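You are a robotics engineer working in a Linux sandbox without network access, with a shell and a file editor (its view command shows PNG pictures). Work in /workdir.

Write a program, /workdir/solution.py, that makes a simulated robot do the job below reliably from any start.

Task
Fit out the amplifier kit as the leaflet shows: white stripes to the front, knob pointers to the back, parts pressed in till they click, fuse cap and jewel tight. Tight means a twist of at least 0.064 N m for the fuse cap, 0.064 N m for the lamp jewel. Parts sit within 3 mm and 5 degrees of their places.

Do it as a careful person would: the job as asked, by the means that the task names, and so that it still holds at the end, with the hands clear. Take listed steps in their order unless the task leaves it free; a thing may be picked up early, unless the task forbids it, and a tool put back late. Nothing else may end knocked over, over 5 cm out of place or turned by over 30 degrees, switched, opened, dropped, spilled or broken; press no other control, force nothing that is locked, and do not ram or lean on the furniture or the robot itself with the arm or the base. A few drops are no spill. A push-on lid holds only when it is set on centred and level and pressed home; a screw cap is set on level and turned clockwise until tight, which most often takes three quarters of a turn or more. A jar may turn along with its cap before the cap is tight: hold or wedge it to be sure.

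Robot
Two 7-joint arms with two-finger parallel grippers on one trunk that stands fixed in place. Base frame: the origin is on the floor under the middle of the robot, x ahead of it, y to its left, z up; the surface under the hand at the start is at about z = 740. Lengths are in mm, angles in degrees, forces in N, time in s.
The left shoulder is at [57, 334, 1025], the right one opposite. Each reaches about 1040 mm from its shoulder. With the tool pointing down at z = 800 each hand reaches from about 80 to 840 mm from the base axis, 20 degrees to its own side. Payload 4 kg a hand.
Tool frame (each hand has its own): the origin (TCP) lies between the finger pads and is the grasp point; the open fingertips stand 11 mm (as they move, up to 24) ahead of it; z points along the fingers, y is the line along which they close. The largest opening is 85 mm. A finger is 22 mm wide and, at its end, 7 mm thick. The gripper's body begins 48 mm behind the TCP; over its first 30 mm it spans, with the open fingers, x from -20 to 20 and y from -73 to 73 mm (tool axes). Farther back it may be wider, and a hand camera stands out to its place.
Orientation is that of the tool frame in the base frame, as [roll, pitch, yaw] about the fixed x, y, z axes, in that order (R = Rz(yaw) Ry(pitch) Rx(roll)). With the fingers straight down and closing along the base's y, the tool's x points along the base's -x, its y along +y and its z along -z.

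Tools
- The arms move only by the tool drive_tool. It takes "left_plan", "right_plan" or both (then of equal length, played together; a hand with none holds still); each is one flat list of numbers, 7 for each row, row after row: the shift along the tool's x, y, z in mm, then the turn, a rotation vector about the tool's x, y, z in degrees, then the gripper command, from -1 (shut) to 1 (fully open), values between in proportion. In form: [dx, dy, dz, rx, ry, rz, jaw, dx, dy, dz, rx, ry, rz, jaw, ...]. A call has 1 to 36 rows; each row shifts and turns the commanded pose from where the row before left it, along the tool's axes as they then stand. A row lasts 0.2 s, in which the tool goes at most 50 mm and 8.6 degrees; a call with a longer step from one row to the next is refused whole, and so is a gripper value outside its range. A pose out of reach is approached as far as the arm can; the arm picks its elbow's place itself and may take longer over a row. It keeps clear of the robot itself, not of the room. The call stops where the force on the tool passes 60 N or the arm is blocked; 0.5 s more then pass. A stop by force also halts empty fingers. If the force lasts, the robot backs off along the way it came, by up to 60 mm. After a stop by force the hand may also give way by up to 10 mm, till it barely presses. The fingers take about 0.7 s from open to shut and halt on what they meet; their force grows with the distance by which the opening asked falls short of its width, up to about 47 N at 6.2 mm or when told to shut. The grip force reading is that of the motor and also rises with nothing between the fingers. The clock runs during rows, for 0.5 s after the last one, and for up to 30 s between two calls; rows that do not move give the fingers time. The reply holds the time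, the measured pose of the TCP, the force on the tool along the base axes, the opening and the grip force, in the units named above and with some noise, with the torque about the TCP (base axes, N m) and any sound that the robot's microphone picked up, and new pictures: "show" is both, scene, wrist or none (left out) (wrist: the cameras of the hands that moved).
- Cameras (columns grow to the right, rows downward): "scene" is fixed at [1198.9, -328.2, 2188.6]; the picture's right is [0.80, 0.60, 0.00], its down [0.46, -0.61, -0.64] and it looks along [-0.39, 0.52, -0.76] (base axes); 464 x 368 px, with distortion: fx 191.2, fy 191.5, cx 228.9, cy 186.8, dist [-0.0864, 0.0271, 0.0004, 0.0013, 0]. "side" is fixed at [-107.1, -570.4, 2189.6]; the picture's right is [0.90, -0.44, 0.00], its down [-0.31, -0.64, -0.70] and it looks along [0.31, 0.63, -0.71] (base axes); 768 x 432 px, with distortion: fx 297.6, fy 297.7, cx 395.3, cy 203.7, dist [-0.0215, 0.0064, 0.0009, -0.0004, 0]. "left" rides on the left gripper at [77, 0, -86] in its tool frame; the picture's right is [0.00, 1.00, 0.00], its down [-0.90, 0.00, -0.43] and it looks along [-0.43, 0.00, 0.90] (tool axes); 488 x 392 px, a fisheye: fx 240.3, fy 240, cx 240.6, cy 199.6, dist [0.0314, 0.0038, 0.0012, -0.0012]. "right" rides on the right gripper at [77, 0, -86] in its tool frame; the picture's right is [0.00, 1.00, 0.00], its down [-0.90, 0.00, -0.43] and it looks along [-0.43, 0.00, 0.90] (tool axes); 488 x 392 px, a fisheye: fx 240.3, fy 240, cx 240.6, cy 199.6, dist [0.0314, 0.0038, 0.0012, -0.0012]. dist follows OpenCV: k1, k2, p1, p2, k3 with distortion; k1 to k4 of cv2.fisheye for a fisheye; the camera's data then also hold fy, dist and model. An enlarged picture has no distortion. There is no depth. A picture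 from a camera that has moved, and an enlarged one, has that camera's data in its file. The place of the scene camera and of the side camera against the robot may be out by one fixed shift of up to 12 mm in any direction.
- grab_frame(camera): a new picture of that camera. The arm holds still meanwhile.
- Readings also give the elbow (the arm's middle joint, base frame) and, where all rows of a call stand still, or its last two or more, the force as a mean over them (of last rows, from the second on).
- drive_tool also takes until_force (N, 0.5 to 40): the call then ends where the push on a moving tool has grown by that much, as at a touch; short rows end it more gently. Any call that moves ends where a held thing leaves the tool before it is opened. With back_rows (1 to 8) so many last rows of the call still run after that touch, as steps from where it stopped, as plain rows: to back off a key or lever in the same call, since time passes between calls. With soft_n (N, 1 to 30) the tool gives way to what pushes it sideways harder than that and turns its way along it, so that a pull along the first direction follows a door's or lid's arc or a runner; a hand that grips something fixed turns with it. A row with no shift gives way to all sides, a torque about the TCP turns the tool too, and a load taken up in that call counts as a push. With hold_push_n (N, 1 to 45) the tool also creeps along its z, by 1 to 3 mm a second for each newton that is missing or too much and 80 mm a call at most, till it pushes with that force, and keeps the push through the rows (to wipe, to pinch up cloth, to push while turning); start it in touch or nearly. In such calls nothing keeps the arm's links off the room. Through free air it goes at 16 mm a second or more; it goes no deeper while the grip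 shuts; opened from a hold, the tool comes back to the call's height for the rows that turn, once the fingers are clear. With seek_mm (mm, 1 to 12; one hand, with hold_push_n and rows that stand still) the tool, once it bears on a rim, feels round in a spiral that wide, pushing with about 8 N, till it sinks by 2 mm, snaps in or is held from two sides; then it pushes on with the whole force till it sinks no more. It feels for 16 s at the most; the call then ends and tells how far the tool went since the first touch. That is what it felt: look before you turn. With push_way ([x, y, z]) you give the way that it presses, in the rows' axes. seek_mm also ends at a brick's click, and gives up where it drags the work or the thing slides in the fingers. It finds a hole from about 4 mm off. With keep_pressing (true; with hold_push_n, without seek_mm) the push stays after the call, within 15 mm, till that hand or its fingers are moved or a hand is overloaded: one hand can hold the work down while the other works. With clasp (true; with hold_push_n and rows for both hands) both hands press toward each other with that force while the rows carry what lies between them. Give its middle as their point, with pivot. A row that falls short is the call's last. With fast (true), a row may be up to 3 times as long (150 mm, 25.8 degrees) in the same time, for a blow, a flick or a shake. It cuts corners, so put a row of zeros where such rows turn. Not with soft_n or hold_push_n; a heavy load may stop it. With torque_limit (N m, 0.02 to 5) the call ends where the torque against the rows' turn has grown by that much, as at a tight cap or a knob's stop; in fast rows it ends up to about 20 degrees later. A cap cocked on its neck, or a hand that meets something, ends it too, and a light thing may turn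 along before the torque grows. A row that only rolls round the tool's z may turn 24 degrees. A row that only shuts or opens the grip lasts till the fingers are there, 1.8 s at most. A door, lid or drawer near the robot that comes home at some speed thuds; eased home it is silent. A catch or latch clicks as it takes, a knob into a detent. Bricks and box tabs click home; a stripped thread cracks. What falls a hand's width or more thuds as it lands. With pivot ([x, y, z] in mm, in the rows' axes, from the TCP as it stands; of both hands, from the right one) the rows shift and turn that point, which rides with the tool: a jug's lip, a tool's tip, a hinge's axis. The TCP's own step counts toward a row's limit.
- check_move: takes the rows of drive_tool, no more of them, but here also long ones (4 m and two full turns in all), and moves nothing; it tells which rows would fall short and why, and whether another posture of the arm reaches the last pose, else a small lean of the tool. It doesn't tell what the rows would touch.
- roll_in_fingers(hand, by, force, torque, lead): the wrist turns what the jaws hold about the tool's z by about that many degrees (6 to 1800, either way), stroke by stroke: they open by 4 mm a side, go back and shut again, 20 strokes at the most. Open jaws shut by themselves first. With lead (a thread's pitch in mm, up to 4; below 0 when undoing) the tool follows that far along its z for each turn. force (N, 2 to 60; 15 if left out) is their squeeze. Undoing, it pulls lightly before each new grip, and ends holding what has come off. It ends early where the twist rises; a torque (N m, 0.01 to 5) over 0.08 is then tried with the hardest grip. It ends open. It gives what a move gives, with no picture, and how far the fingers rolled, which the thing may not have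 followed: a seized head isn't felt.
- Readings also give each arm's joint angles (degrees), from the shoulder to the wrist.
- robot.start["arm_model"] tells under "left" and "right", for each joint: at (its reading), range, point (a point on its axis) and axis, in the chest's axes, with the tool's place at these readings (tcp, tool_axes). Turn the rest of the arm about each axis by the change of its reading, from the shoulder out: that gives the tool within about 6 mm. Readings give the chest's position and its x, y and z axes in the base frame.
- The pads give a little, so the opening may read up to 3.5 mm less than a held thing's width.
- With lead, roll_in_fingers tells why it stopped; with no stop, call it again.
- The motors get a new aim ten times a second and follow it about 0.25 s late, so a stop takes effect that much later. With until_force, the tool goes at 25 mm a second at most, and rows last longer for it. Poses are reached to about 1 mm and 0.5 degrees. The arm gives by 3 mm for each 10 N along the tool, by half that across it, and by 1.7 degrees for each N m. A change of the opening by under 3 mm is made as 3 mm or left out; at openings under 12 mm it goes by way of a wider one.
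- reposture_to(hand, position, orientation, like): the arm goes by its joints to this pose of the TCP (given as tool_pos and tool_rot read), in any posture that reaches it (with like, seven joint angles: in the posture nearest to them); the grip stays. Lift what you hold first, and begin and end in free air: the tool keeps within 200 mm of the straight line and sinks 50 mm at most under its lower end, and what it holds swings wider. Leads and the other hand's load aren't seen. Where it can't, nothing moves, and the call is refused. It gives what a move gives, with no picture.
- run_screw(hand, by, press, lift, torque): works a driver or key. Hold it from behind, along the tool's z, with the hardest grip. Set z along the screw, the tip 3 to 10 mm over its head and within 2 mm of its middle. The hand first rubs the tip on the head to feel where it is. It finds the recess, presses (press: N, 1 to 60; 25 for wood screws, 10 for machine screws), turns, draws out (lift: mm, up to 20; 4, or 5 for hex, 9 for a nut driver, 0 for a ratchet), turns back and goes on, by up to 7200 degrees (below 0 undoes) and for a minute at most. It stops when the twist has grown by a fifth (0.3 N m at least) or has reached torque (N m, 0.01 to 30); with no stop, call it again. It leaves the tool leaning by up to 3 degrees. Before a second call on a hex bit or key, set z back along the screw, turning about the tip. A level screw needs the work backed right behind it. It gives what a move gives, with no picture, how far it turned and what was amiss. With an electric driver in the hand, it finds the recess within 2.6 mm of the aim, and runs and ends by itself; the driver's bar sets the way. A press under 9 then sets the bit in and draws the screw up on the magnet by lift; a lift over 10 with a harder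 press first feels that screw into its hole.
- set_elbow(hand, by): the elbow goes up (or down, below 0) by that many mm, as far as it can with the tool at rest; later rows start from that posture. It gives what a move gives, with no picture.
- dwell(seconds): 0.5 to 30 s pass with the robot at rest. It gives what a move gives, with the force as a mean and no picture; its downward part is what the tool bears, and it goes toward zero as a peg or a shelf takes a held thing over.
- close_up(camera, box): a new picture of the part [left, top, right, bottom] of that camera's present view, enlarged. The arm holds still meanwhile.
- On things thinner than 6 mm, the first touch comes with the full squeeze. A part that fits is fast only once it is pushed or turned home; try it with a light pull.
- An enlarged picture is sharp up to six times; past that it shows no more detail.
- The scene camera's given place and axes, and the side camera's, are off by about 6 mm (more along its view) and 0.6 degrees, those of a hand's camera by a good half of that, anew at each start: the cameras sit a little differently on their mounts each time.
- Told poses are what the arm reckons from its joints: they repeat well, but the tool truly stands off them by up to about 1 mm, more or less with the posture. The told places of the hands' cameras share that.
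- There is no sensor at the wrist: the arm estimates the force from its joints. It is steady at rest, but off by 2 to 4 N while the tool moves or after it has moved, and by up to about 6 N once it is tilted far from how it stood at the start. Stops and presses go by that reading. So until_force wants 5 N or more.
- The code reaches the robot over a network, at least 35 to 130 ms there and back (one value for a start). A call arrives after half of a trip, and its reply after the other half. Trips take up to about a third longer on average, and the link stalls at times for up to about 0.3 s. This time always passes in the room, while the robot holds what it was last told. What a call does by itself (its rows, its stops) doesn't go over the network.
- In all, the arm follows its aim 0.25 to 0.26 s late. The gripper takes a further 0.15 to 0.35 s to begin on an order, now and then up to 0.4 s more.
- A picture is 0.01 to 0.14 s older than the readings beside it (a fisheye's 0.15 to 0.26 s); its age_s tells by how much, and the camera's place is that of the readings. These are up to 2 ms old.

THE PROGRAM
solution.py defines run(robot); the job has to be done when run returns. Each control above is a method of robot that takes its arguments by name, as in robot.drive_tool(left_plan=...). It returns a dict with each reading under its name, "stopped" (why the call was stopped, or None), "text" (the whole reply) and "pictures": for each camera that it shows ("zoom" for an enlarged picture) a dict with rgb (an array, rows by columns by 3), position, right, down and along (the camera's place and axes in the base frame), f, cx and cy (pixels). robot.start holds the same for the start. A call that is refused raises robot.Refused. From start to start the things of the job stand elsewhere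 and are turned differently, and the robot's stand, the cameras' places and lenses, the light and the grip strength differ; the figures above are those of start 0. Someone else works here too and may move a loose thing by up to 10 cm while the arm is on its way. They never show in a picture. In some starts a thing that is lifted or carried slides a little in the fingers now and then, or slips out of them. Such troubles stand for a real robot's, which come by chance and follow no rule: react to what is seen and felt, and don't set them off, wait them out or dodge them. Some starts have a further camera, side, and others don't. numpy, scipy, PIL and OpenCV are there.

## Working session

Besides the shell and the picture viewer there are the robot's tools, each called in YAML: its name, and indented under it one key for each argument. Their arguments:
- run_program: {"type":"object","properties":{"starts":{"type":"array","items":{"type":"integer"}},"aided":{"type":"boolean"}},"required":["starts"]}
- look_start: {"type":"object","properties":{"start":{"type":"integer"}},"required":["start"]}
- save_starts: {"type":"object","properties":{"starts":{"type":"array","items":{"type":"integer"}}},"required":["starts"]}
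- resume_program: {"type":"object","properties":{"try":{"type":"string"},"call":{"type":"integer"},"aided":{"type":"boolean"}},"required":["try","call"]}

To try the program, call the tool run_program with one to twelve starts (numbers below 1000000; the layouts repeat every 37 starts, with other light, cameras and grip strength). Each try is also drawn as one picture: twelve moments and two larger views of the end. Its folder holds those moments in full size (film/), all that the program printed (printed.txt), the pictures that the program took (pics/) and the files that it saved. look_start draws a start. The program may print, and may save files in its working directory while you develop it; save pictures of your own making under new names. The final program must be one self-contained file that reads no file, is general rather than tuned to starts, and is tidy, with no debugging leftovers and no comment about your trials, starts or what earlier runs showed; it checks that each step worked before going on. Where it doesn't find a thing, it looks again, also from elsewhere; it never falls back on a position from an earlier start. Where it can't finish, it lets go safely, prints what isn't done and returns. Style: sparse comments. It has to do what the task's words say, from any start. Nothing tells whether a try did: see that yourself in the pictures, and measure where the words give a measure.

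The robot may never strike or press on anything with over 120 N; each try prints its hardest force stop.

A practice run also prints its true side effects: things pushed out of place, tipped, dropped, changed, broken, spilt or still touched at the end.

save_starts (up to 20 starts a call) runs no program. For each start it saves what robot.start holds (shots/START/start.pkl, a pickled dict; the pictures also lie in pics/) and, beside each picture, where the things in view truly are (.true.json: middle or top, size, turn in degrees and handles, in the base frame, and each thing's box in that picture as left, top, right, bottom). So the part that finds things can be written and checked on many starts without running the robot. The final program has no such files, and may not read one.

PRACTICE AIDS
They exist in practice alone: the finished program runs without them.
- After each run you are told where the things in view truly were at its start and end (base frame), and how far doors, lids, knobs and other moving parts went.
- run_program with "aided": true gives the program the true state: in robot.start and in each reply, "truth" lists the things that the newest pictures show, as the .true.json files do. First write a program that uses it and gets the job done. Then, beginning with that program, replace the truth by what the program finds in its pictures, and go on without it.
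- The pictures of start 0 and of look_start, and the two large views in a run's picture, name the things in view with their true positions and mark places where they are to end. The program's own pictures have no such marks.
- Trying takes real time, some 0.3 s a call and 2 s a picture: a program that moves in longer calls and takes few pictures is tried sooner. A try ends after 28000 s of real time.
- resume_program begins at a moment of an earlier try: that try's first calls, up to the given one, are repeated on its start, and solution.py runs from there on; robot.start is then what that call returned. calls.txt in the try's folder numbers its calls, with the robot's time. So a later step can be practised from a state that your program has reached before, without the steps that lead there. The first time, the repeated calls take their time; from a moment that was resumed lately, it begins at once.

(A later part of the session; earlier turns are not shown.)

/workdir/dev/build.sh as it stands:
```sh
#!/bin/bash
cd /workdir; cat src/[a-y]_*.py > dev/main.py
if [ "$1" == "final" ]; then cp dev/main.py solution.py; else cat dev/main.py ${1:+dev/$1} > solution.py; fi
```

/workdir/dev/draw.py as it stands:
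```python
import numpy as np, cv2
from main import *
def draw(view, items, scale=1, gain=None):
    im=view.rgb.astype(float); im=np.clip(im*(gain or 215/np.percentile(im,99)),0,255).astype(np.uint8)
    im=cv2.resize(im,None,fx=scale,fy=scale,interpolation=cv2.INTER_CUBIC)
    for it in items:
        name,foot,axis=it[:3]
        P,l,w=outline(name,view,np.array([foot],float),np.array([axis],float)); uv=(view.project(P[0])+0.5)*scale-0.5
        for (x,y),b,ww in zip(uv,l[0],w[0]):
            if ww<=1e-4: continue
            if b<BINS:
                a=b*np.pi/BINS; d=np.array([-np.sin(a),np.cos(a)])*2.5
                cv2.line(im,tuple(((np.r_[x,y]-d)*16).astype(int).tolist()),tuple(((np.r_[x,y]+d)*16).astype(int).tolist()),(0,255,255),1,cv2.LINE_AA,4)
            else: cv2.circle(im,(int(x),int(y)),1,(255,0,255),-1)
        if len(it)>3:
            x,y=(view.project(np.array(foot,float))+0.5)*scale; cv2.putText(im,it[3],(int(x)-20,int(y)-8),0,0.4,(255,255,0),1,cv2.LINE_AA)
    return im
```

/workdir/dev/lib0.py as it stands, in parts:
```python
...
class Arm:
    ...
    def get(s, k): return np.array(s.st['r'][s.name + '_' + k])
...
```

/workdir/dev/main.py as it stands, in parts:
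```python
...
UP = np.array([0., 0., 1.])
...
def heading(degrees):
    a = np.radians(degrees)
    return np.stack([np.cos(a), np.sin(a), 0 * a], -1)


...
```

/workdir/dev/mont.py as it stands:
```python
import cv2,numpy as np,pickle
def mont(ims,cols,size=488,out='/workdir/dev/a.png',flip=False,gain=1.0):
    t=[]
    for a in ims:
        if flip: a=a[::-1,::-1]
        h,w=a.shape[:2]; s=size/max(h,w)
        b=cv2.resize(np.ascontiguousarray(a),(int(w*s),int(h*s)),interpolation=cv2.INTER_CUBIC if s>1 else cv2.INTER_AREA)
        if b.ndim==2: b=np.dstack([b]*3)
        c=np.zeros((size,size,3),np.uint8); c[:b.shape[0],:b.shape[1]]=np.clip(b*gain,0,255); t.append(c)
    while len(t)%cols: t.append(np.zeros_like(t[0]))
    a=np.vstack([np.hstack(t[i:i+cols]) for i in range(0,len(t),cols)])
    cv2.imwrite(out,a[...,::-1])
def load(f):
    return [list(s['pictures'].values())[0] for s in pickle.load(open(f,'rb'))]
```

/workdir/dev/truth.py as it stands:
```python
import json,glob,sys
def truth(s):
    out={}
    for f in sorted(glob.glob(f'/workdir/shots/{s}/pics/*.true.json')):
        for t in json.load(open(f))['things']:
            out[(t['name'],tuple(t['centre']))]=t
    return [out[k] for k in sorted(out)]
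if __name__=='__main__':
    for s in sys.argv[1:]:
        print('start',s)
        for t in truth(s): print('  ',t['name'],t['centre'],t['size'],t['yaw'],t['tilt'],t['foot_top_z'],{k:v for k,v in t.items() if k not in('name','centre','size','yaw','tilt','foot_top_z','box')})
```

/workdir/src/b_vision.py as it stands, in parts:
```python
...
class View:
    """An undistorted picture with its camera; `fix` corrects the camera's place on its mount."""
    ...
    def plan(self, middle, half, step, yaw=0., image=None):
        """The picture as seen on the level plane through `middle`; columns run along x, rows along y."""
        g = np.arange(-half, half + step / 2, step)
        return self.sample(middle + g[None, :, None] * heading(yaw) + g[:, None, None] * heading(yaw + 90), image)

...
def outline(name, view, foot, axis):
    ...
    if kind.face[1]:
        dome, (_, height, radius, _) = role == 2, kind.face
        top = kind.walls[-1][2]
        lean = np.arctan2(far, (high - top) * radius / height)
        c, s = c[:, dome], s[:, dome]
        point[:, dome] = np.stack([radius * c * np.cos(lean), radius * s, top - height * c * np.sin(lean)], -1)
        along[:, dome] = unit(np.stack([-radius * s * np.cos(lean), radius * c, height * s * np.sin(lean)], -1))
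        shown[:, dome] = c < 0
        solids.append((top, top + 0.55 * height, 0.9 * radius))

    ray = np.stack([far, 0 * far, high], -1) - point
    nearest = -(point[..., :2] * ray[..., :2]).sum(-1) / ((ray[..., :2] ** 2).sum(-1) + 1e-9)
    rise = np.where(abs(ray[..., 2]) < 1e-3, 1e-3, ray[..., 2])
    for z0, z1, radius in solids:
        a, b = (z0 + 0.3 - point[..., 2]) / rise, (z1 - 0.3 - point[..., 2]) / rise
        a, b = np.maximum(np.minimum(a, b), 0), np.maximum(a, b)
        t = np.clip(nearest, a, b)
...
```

```bash
cd /workdir && cat dev/t1.py; cat dev/summ.py; python dev/truth.py 3; ls runs | tr '\n' ' '; ls runs/006_start3; python - <<'E'
import pickle,numpy as np
S=pickle.load(open('runs/006_start3/saves.pkl','rb'))
for i,s in enumerate(S):
    print(i,[(k,v['rgb'].shape,round(v['f']),np.round(v['position']).tolist(),np.round(v['along'],2).tolist()) for k,v in s['pictures'].items()][:2])
print(S[0].keys()); print(S[0]['truth'][0]); print(S[2].keys()); print(S[2]['text'])
E
```

```text
import sys; sys.path.insert(0,'/workdir/dev')
from mont import *
from draw import *
S=pickle.load(open('runs/009_start30/saves.pkl','rb'))
names=['output','rectifier','capacitor','preamp','shield','knob','fuse','cap','jewel']; ims=[]
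for i,n in enumerate(names):
    s=S[3*i]; v=View(s['pictures']['zoom']); h=s['hand']; p=np.array(s['reading'][h+'_tool_pos']); z=745.4 if KINDS[n].plug else 746
    foot=np.array([[p[0],p[1],z]]); best=np.zeros(3)
    for st,sp,zz in ((1.5,1.5,[-4,0,4]),(0.4,0.4,[-2,-1,0,1,2]),(0.1,0.1,[-.5,0,.5])):
        sh=best+grid(np.arange(-5,6)*st,np.arange(-5,6)*st,zz); sc=agreement(v,outline(n,v,foot,UP[None]),sh,sp)[0]; best=sh[sc.argmax()]
    print(n,best,sc.max()); ims.append(draw(v,[(n,foot[0]+best,UP)]))
mont(ims,3,488)
from truth import truth
from collections import Counter
for s in range(37):
    T=truth(s)
    c=[t for t in T if t['name']=='amplifier chassis'][0]
    print(s,'chassis',c['centre'][:2],c['yaw'], dict(Counter(t['name'].split()[0][:4]+t['name'].split()[-1][:3] for t in T)))
    for t in T:
        if t is c: continue
        if t['tilt']>3 or t['foot_top_z'][0]<744: print('      ',t['name'],t['centre'],t['yaw'],t['tilt'],t['foot_top_z'])
start 3
   amplifier chassis [558.0, -122.0, 799.0] [400.0, 200.0, 118.0] -79.0 0 [740.0, 858.0] {}
   control knob [612.0, -385.0, 755.0] [26.0, 26.0, 18.0] -65.0 0 [746.0, 764.0] {}
   mains fuse [544.0, -389.0, 762.0] [6.0, 6.0, 32.0] -90.0 0 [746.0, 778.0] {}
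   output valve [676.0, 149.0, 795.0] [37.0, 37.0, 98.0] -125.0 0 [745.0, 844.0] {}
   output valve [676.0, 281.0, 795.0] [37.0, 37.0, 98.0] -70.0 0 [745.0, 844.0] {}
   plug-in capacitor [610.0, 149.0, 782.0] [33.0, 33.0, 74.0] -60.0 0 [745.0, 819.0] {}
   plug-in capacitor [610.0, 281.0, 782.0] [33.0, 33.0, 74.0] -105.0 0 [745.0, 819.0] {}
   preamp valve [491.0, 322.0, 754.0] [29.0, 29.0, 72.0] 149.0 92 [734.0, 775.0] {}
   preamp valve [544.0, 215.0, 781.0] [29.0, 29.0, 72.0] -50.0 0 [745.0, 817.0] {}
   preamp valve [544.0, 281.0, 781.0] [29.0, 29.0, 72.0] -80.0 0 [745.0, 817.0] {}
   preamp valve [610.0, 215.0, 781.0] [29.0, 29.0, 72.0] -140.0 0 [745.0, 817.0] {}
   rectifier valve [676.0, 215.0, 797.0] [43.0, 43.0, 104.0] -40.0 0 [745.0, 849.0] {}
   valve shield [610.0, -521.0, 786.0] [37.0, 37.0, 80.0] -90.0 0 [746.0, 826.0] {}
   valve shield [676.0, -455.0, 786.0] [37.0, 37.0, 80.0] -90.0 0 [746.0, 826.0] {}
   valve shield [676.0, -389.0, 786.0] [37.0, 37.0, 80.0] -90.0 0 [746.0, 826.0] {}
   valve shield [682.0, -508.0, 786.0] [37.0, 37.0, 80.0] 96.0 0 [746.0, 826.0] {}
003_start0 004_start0 005_start0 006_start0 006_start1 006_start10 006_start11 006_start2 006_start3 006_start4 006_start5 006_start6 006_start7 006_start8 006_start9 007_start16 008_start30 009_start30 010_start16 011_start16 012_start16 013_start16 014_start16 015_start36 016_start36 017_start36 018_start36 019_start36 020_start36 021_start36 022_start16 023_start16 calls.txt
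film
film.png
pics
printed.txt
saves.pkl
solution.py
0 [('scene', (368, 464, 3), 430, [1372.0, -1489.0, 1784.0], [-0.39, 0.83, -0.39]), ('right', (392, 488, 3), 240, [419.0, -461.0, 1101.0], [0.43, -0.0, -0.9])]
1 [('left', (392, 488, 3), 240, [563.0, 500.0, 1086.0], [0.43, -0.0, -0.9])]
2 [('zoom', (488, 488, 3), 361, [563.0, 500.0, 1086.0], [0.43, -0.0, -0.9])]
3 [('right', (392, 488, 3), 240, [562.0, -500.0, 1086.0], [0.43, -0.0, -0.9])]
4 [('zoom', (488, 488, 3), 361, [562.0, -500.0, 1086.0], [0.43, -0.0, -0.9])]
5 [('left', (392, 488, 3), 240, [563.0, 270.0, 1086.0], [0.43, -0.0, -0.9])]
6 [('zoom', (488, 488, 3), 361, [563.0, 270.0, 1086.0], [0.43, -0.0, -0.9])]
7 [('right', (392, 488, 3), 240, [563.0, -270.0, 1086.0], [0.43, -0.0, -0.9])]
8 [('zoom', (488, 488, 3), 361, [563.0, -270.0, 1086.0], [0.43, -0.0, -0.9])]
9 [('left', (392, 488, 3), 240, [544.0, 40.0, 1086.0], [0.43, -0.0, -0.9])]
10 [('zoom', (488, 488, 3), 361, [544.0, 40.0, 1086.0], [0.43, -0.0, -0.9])]
11 [('zoom', (488, 488, 3), 449, [537.0, -462.0, 986.0], [0.43, 0.0, -0.9])]
12 [('right', (392, 488, 3), 240, [544.0, -69.0, 1079.0], [0.43, 0.0, -0.9])]
13 [('zoom', (488, 488, 3), 361, [544.0, -69.0, 1079.0], [0.43, 0.0, -0.9])]
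14 [('zoom', (488, 488, 3), 361, [540.0, 215.0, 1016.0], [0.43, -0.0, -0.9])]
dict_keys(['stopped', 'text', 't', 'left_tool_pos', 'left_tool_rot', 'left_wrist_force', 'left_wrist_torque', 'left_grip_width', 'left_grasp_force', 'left_joint angles', 'left_elbow', 'right_tool_pos', 'right_tool_rot', 'right_wrist_force', 'right_wrist_torque', 'right_grip_width', 'right_grasp_force', 'right_joint angles', 'right_elbow', 'chest position', 'chest axes', 'truth', 'pictures', 'arm_model'])
{'name': 'amplifier chassis', 'centre': [558.0, -122.0, 799.0], 'size': [400.0, 200.0, 118.0], 'yaw': -79.0, 'tilt': 0, 'foot_top_z': [740.0, 858.0]}
dict_keys(['stopped', 'text', '1.50 times; it has an f, cx and cy of its own', 'truth', 'pictures', 'hand', 'reading'])
1.50 times; it has an f, cx and cy of its own
```

```bash
cd /workdir/dev && python - <<'E'
from mont import *
S=pickle.load(open('../runs/006_start3/saves.pkl','rb'))
mont([list(S[i]['pictures'].values())[0]['rgb'] for i in (2,6,10,14,4,8,13,11)],4,450)
E
```

```text
(no output)
```

View /workdir/dev/a.png

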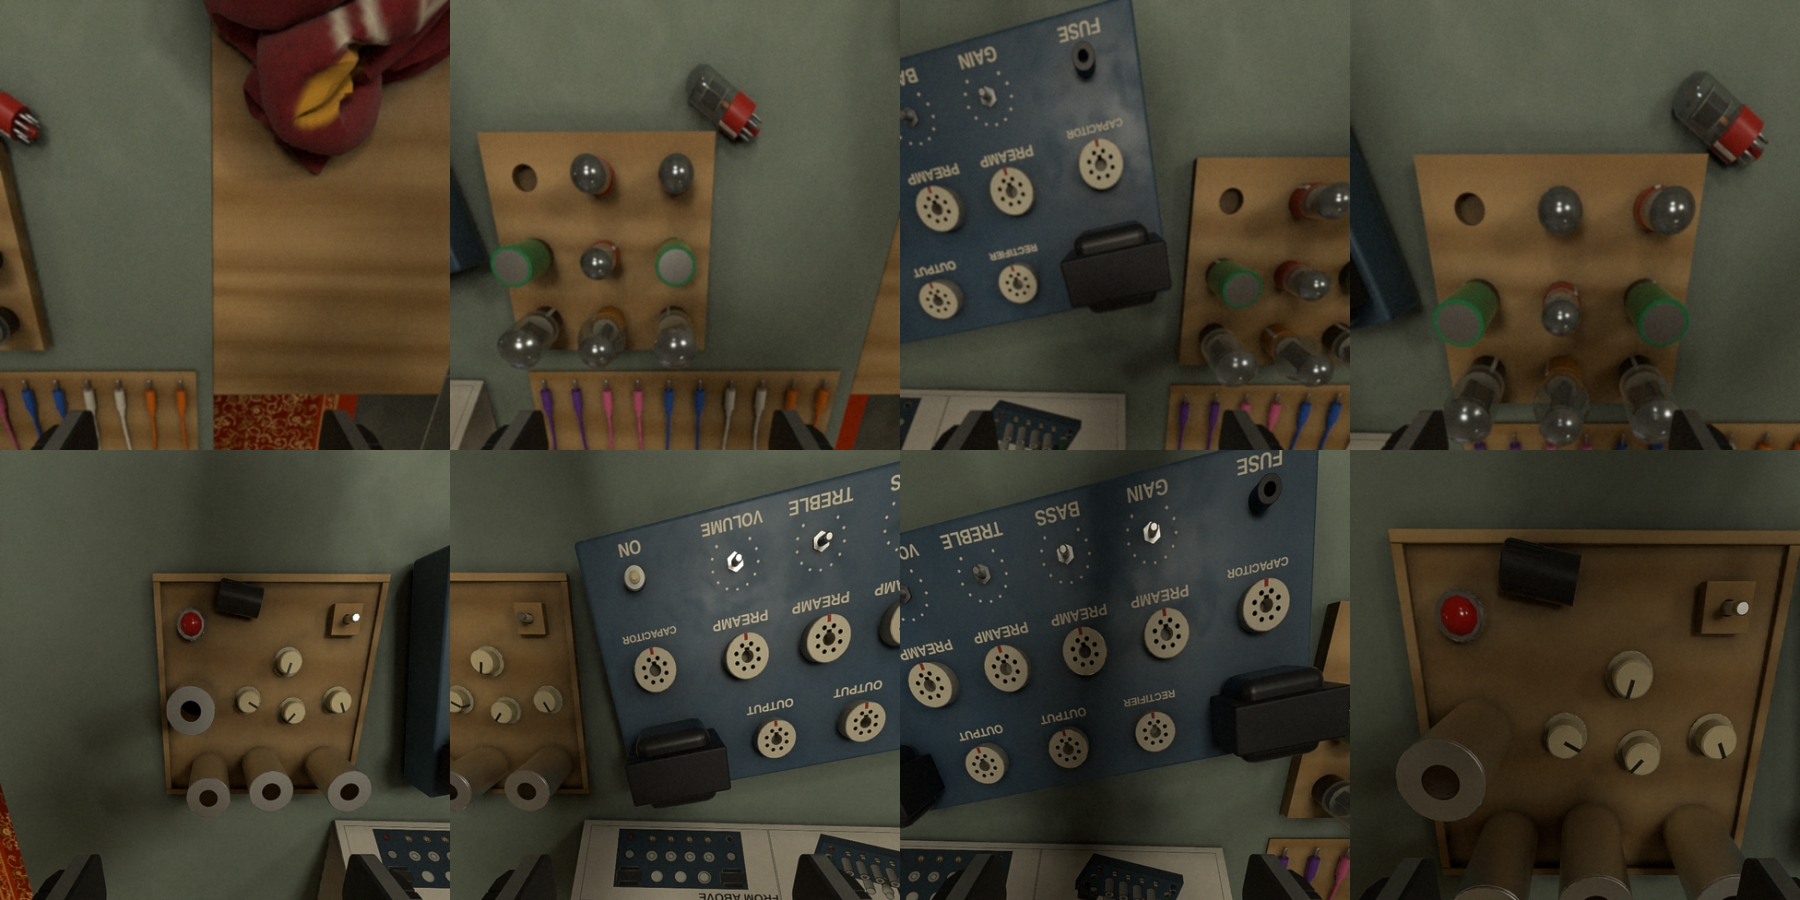

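```bash
cd /workdir/dev && python - <<'E'
import pickle,numpy as np
from truth import truth
for s in (0,1,5,17,30):
    st=pickle.load(open(f'../shots/{s}/start.pkl','rb'))
    print(s,st['chest position'],st['left_tool_pos'],st['right_tool_pos'],st['left_tool_rot'],[t['foot_top_z'] for t in truth(s) if 'chassis' in t['name']], st['pictures']['left']['f'],st['pictures']['left']['cx'],st['pictures']['left']['cy'],st['pictures']['left']['rgb'].shape)
zs=set(); 
for s in range(37):
    st=pickle.load(open(f'../shots/{s}/start.pkl','rb')); zs.add((round(st['chest position'][2]),[t['foot_top_z'][0] for t in truth(s) if 'chassis' in t['name']][0],st['pictures']['left']['rgb'].shape))
print(zs)
print([ (s,[t['yaw'] for t in truth(s) if 'fuse' in t['name']]) for s in range(37)])
S=pickle.load(open('../runs/008_start30/saves.pkl','rb'))
for i,s in enumerate(S):
    p=list(s['pictures'].values())[0]; print(i,s.get('tag'),s['hand'],p['rgb'].shape,round(p['f']),round(p['cx']),round(p['cy']),np.round(p['position']),np.round(p['along'],2),s['reading'][s['hand']+'_tool_rot'])
print(pickle.load(open('ba.pkl','rb')))
E
```

```text
0 [0.1, -0.1, 1024.8] [412.1, 203.8, 1101.9] [502.1, -207.1, 1041.0] [180.0, 0.0, 180.0] [[740.0, 858.0]] 240.3 240.6 199.6 (392, 488, 3)
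1 [-0.0, -0.1, 1024.8] [463.4, 284.1, 1051.0] [440.0, -133.8, 1076.9] [-180.0, 0.1, -180.0] [[740.0, 858.0]] 240.3 240.6 199.6 (392, 488, 3)
5 [0.1, 0.1, 1024.7] [429.1, 165.7, 1082.8] [414.2, -199.4, 1102.1] [-180.0, 0.1, -179.9] [[740.0, 858.0]] 240.3 240.6 199.6 (392, 488, 3)
17 [-0.1, 0.0, 1024.8] [511.8, 182.9, 1013.4] [500.2, -212.9, 1057.8] [-180.0, 0.1, -180.0] [[740.0, 858.0]] 240.3 240.6 199.6 (392, 488, 3)
30 [0.0, -0.1, 1025.0] [445.9, 112.7, 1054.7] [479.2, -256.3, 1072.1] [179.9, 0.0, -179.9] [[740.0, 858.0]] 240.3 240.6 199.6 (392, 488, 3)
{(1025, 740.0, (392, 488, 3)), (1024, 740.0, (392, 488, 3))}
[(0, []), (1, [-90.0]), (2, []), (3, [-90.0]), (4, [-91.0]), (5, []), (6, [-93.0]), (7, []), (8, [-89.0]), (9, []), (10, [-80.0]), (11, []), (12, [-89.0]), (13, [-80.0]), (14, []), (15, []), (16, [-90.0]), (17, [-91.0]), (18, []), (19, []), (20, [-87.0]), (21, [-86.0]), (22, [-90.0]), (23, []), (24, []), (25, [-92.0]), (26, [-91.0]), (27, []), (28, [-91.0]), (29, [-90.0]), (30, [-94.0]), (31, []), (32, []), (33, [-90.0]), (34, []), (35, []), (36, [-91.0])]
0 cal left (392, 488, 3) 240 241 200 [ 447.   -6. 1046.] [ 0.43 -0.02 -0.9 ] [-180.0, 0.2, 177.1]
1 cal left (488, 488, 3) 469 245 328 [ 447.   -6. 1046.] [ 0.43 -0.02 -0.9 ] [-180.0, 0.2, 177.1]
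2 cal left (392, 488, 3) 240 241 200 [ 432. -105.  986.] [ 0.43 -0.02 -0.9 ] [-179.9, 0.0, 177.0]
3 cal left (488, 488, 3) 343 245 265 [ 432. -105.  986.] [ 0.43 -0.02 -0.9 ] [-179.9, 0.0, 177.0]
4 cal left (392, 488, 3) 240 241 200 [442.  95. 986.] [ 0.43 -0.02 -0.9 ] [-179.9, 0.0, 177.1]
5 cal left (488, 488, 3) 345 244 266 [442.  95. 986.] [ 0.43 -0.02 -0.9 ] [-179.9, 0.0, 177.1]
6 cal left (392, 488, 3) 240 241 200 [428.  -4. 966.] [ 0.77 -0.04 -0.64] [179.9, 24.8, 176.9]
7 cal left (488, 488, 3) 291 246 375 [428.  -4. 966.] [ 0.77 -0.04 -0.64] [179.9, 24.8, 176.9]
8 cal left (392, 488, 3) 240 241 200 [ 509.  -86. 1026.] [ 0.02  0.43 -0.9 ] [-179.9, 0.0, -93.1]
9 cal left (488, 488, 3) 430 245 308 [ 509.  -86. 1026.] [ 0.02  0.43 -0.9 ] [-179.9, 0.0, -93.1]
10 cal left (392, 488, 3) 240 241 200 [ 518.   68. 1026.] [-0.02 -0.43 -0.9 ] [180.0, 0.1, 86.8]
11 cal left (488, 488, 3) 430 245 308 [ 518.   68. 1026.] [-0.02 -0.43 -0.9 ] [180.0, 0.1, 86.8]
12 cal left (392, 488, 3) 240 241 200 [ 560.  -12. 1026.] [-0.43  0.02 -0.9 ] [-179.9, -0.1, -3.0]
13 cal left (488, 488, 3) 430 245 305 [ 560.  -12. 1026.] [-0.43  0.02 -0.9 ] [-179.9, -0.1, -3.0]
14 cal right (392, 488, 3) 240 241 200 [ 447.   -5. 1045.] [ 0.43 -0.02 -0.9 ] [179.9, 0.2, 176.8]
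15 cal right (488, 488, 3) 469 245 328 [ 447.   -5. 1045.] [ 0.43 -0.02 -0.9 ] [179.9, 0.2, 176.8]
16 cal right (392, 488, 3) 240 241 200 [ 432. -104.  986.] [ 0.43 -0.02 -0.9 ] [179.9, 0.2, 176.8]
17 cal right (488, 488, 3) 343 245 265 [ 432. -104.  986.] [ 0.43 -0.02 -0.9 ] [179.9, 0.2, 176.8]
18 cal right (392, 488, 3) 240 241 200 [443.  95. 986.] [ 0.43 -0.02 -0.9 ] [179.9, -0.1, 176.8]
19 cal right (488, 488, 3) 343 245 265 [443.  95. 986.] [ 0.43 -0.02 -0.9 ] [179.9, -0.1, 176.8]
20 cal right (392, 488, 3) 240 241 200 [429.  -4. 965.] [ 0.77 -0.04 -0.63] [180.0, 25.2, 177.0]
21 cal right (488, 488, 3) 288 246 374 [429.  -4. 965.] [ 0.77 -0.04 -0.63] [180.0, 25.2, 177.0]
22 cal right (392, 488, 3) 240 241 200 [ 511.  -86. 1026.] [ 0.02  0.43 -0.9 ] [-179.8, -0.1, -92.8]
23 cal right (488, 488, 3) 428 244 306 [ 511.  -86. 1026.] [ 0.02  0.43 -0.9 ] [-179.8, -0.1, -92.8]
24 cal right (392, 488, 3) 240 241 200 [ 518.   68. 1026.] [-0.02 -0.43 -0.9 ] [179.7, 0.0, 87.0]
25 cal right (488, 488, 3) 427 247 307 [ 518.   68. 1026.] [-0.02 -0.43 -0.9 ] [179.7, 0.0, 87.0]
26 cal right (392, 488, 3) 240 241 200 [ 561.  -11. 1026.] [-0.43  0.02 -0.9 ] [180.0, -0.2, -2.7]
27 cal right (488, 488, 3) 428 247 305 [ 561.  -11. 1026.] [-0.43  0.02 -0.9 ] [180.0, -0.2, -2.7]
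28 feat -160 -64 left (488, 488, 3) 1579 251 180 [381. 158. 946.] [ 0.43 -0.02 -0.9 ] [-180.0, 0.0, 177.1]
29 feat -160 -64 left (488, 488, 3) 1464 245 479 [336. 160. 897.] [ 0.87 -0.04 -0.49] [-179.9, 35.0, 177.1]
30 feat -30 -64 left (488, 488, 3) 1579 248 177 [374.  29. 946.] [ 0.43 -0.03 -0.9 ] [-179.8, 0.0, 177.0]
31 feat -30 -64 left (488, 488, 3) 1446 248 464 [329.  30. 896.] [ 0.87 -0.04 -0.49] [179.9, 35.0, 177.0]
32 feat 30 0 left (488, 488, 3) 1576 244 173 [435. -35. 946.] [ 0.43 -0.02 -0.9 ] [-179.9, 0.0, 176.9]
33 feat 30 0 left (488, 488, 3) 1464 251 473 [390. -32. 896.] [ 0.87 -0.05 -0.49] [-179.9, 35.0, 177.0]
34 feat 160 -64 right (488, 488, 3) 1579 248 170 [ 365. -161.  946.] [ 0.43 -0.02 -0.9 ] [179.9, 0.0, 177.0]
35 feat 160 -64 right (488, 488, 3) 1467 244 470 [ 320. -158.  896.] [ 0.87 -0.05 -0.49] [-179.9, 34.9, 176.8]
36 None left (488, 488, 3) 473 247 183 [590. 361. 922.] [ 0.4   0.16 -0.9 ] [-179.8, 0.0, -158.2]
[ 2.79308265e+00 -1.35301410e+00 -2.11279459e-01 -1.03016223e-01
 -4.25986521e-01 -1.43670470e-01  4.74074524e-02 -1.04084076e+00
 -1.14416687e-01 -2.66852301e+00 -1.96949921e-01  2.12930724e-01
  3.90780543e-01  1.25375358e-01 -7.33590859e+01  6.30739267e+01
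 -1.32606037e+00  6.37581355e+01  7.06350574e+01  6.44615099e+01
 -1.60602508e+02 -9.72061077e+00 -9.06825402e+01 -5.10133218e+00
 -3.06643853e+01 -4.50712170e+00  2.92916910e+01 -3.92382103e+00
  8.92853906e+01 -3.31185329e+00  1.59290207e+02 -6.66330488e+00
  8.10879257e+02]
```

```bash
cd /workdir/dev && sed -i 's/solids.append((top, top + 0.55 \* height, 0.9 \* radius))/solids.append((top, top + 0.55 * height, 0.8 * radius))/' ../src/b_vision.py && ./build.sh && python - <<'E'
from mont import *
from main import *
from truth import truth
S=pickle.load(open('../runs/008_start30/saves.pkl','rb'))
c=[t for t in truth(30) if 'chassis' in t['name']][0]; print(c)
fx=pickle.load(open('ba.pkl','rb')); yaw=c['yaw']; C=np.array(c['centre'][:2]+[0])
ims=[]
def at(x,y,z): return C+x*heading(yaw)+y*heading(yaw+90)+z*UP
for i,(x,y,z) in ((30,(-30,-66,796)),(32,(30,-4,811)),(28,(-162,-70,812)),(34,(162,-70,803))):
    v=View(S[i]['pictures']['zoom'],fx[:6] if S[i]['hand']=='left' else fx[7:13])
    o=v.plan(at(x,y,z),24,0.1,yaw).copy(); o[240,:]=o[:,240]=(255,255,0); ims.append(o)
    if i==30:
        g=o[...,0].astype(np.float32); n,l,st,ce=cv2.connectedComponentsWithStats((cv2.GaussianBlur(g,(0,0),2)>np.median(g)*1.7).astype(np.uint8))
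        for s,q in zip(st,ce):
            q=(q-240)/10
            if 15<np.hypot(*q)<18: print(np.round(q,1),round(np.hypot(*q),1),round(np.degrees(np.arctan2(q[1],q[0]))),np.sqrt(s[4]/np.pi)/10)
mont(ims,4,440)
E
```

```text
{'name': 'amplifier chassis', 'centre': [514.0, -9.0, 799.0], 'size': [400.0, 200.0, 118.0], 'yaw': -93.0, 'tilt': 0, 'foot_top_z': [740.0, 858.0], 'box': [505, 264, 609, 346]}
[-11.8 -12.2] 17.0 -134 1.192830747106036
[ 11.6 -12. ] 16.7 -46 1.0704744696916628
[-15.9  -5.7] 16.8 -160 1.1685672474138842
[15.6 -5.4] 16.5 -19 1.0387831891992911
[-16.5   2. ] 16.6 173 1.1834540545406393
[16.1  2.3] 16.3 8 1.0202319970580198
[-13.6   9.1] 16.4 146 1.1382096629215674
[13.1  9.4] 16.1 36 1.0045109950630786
[-7.8 14.3] 16.3 119 1.0969099187147178
[ 7.1 14.4] 16.1 64 0.9062226582657156
```

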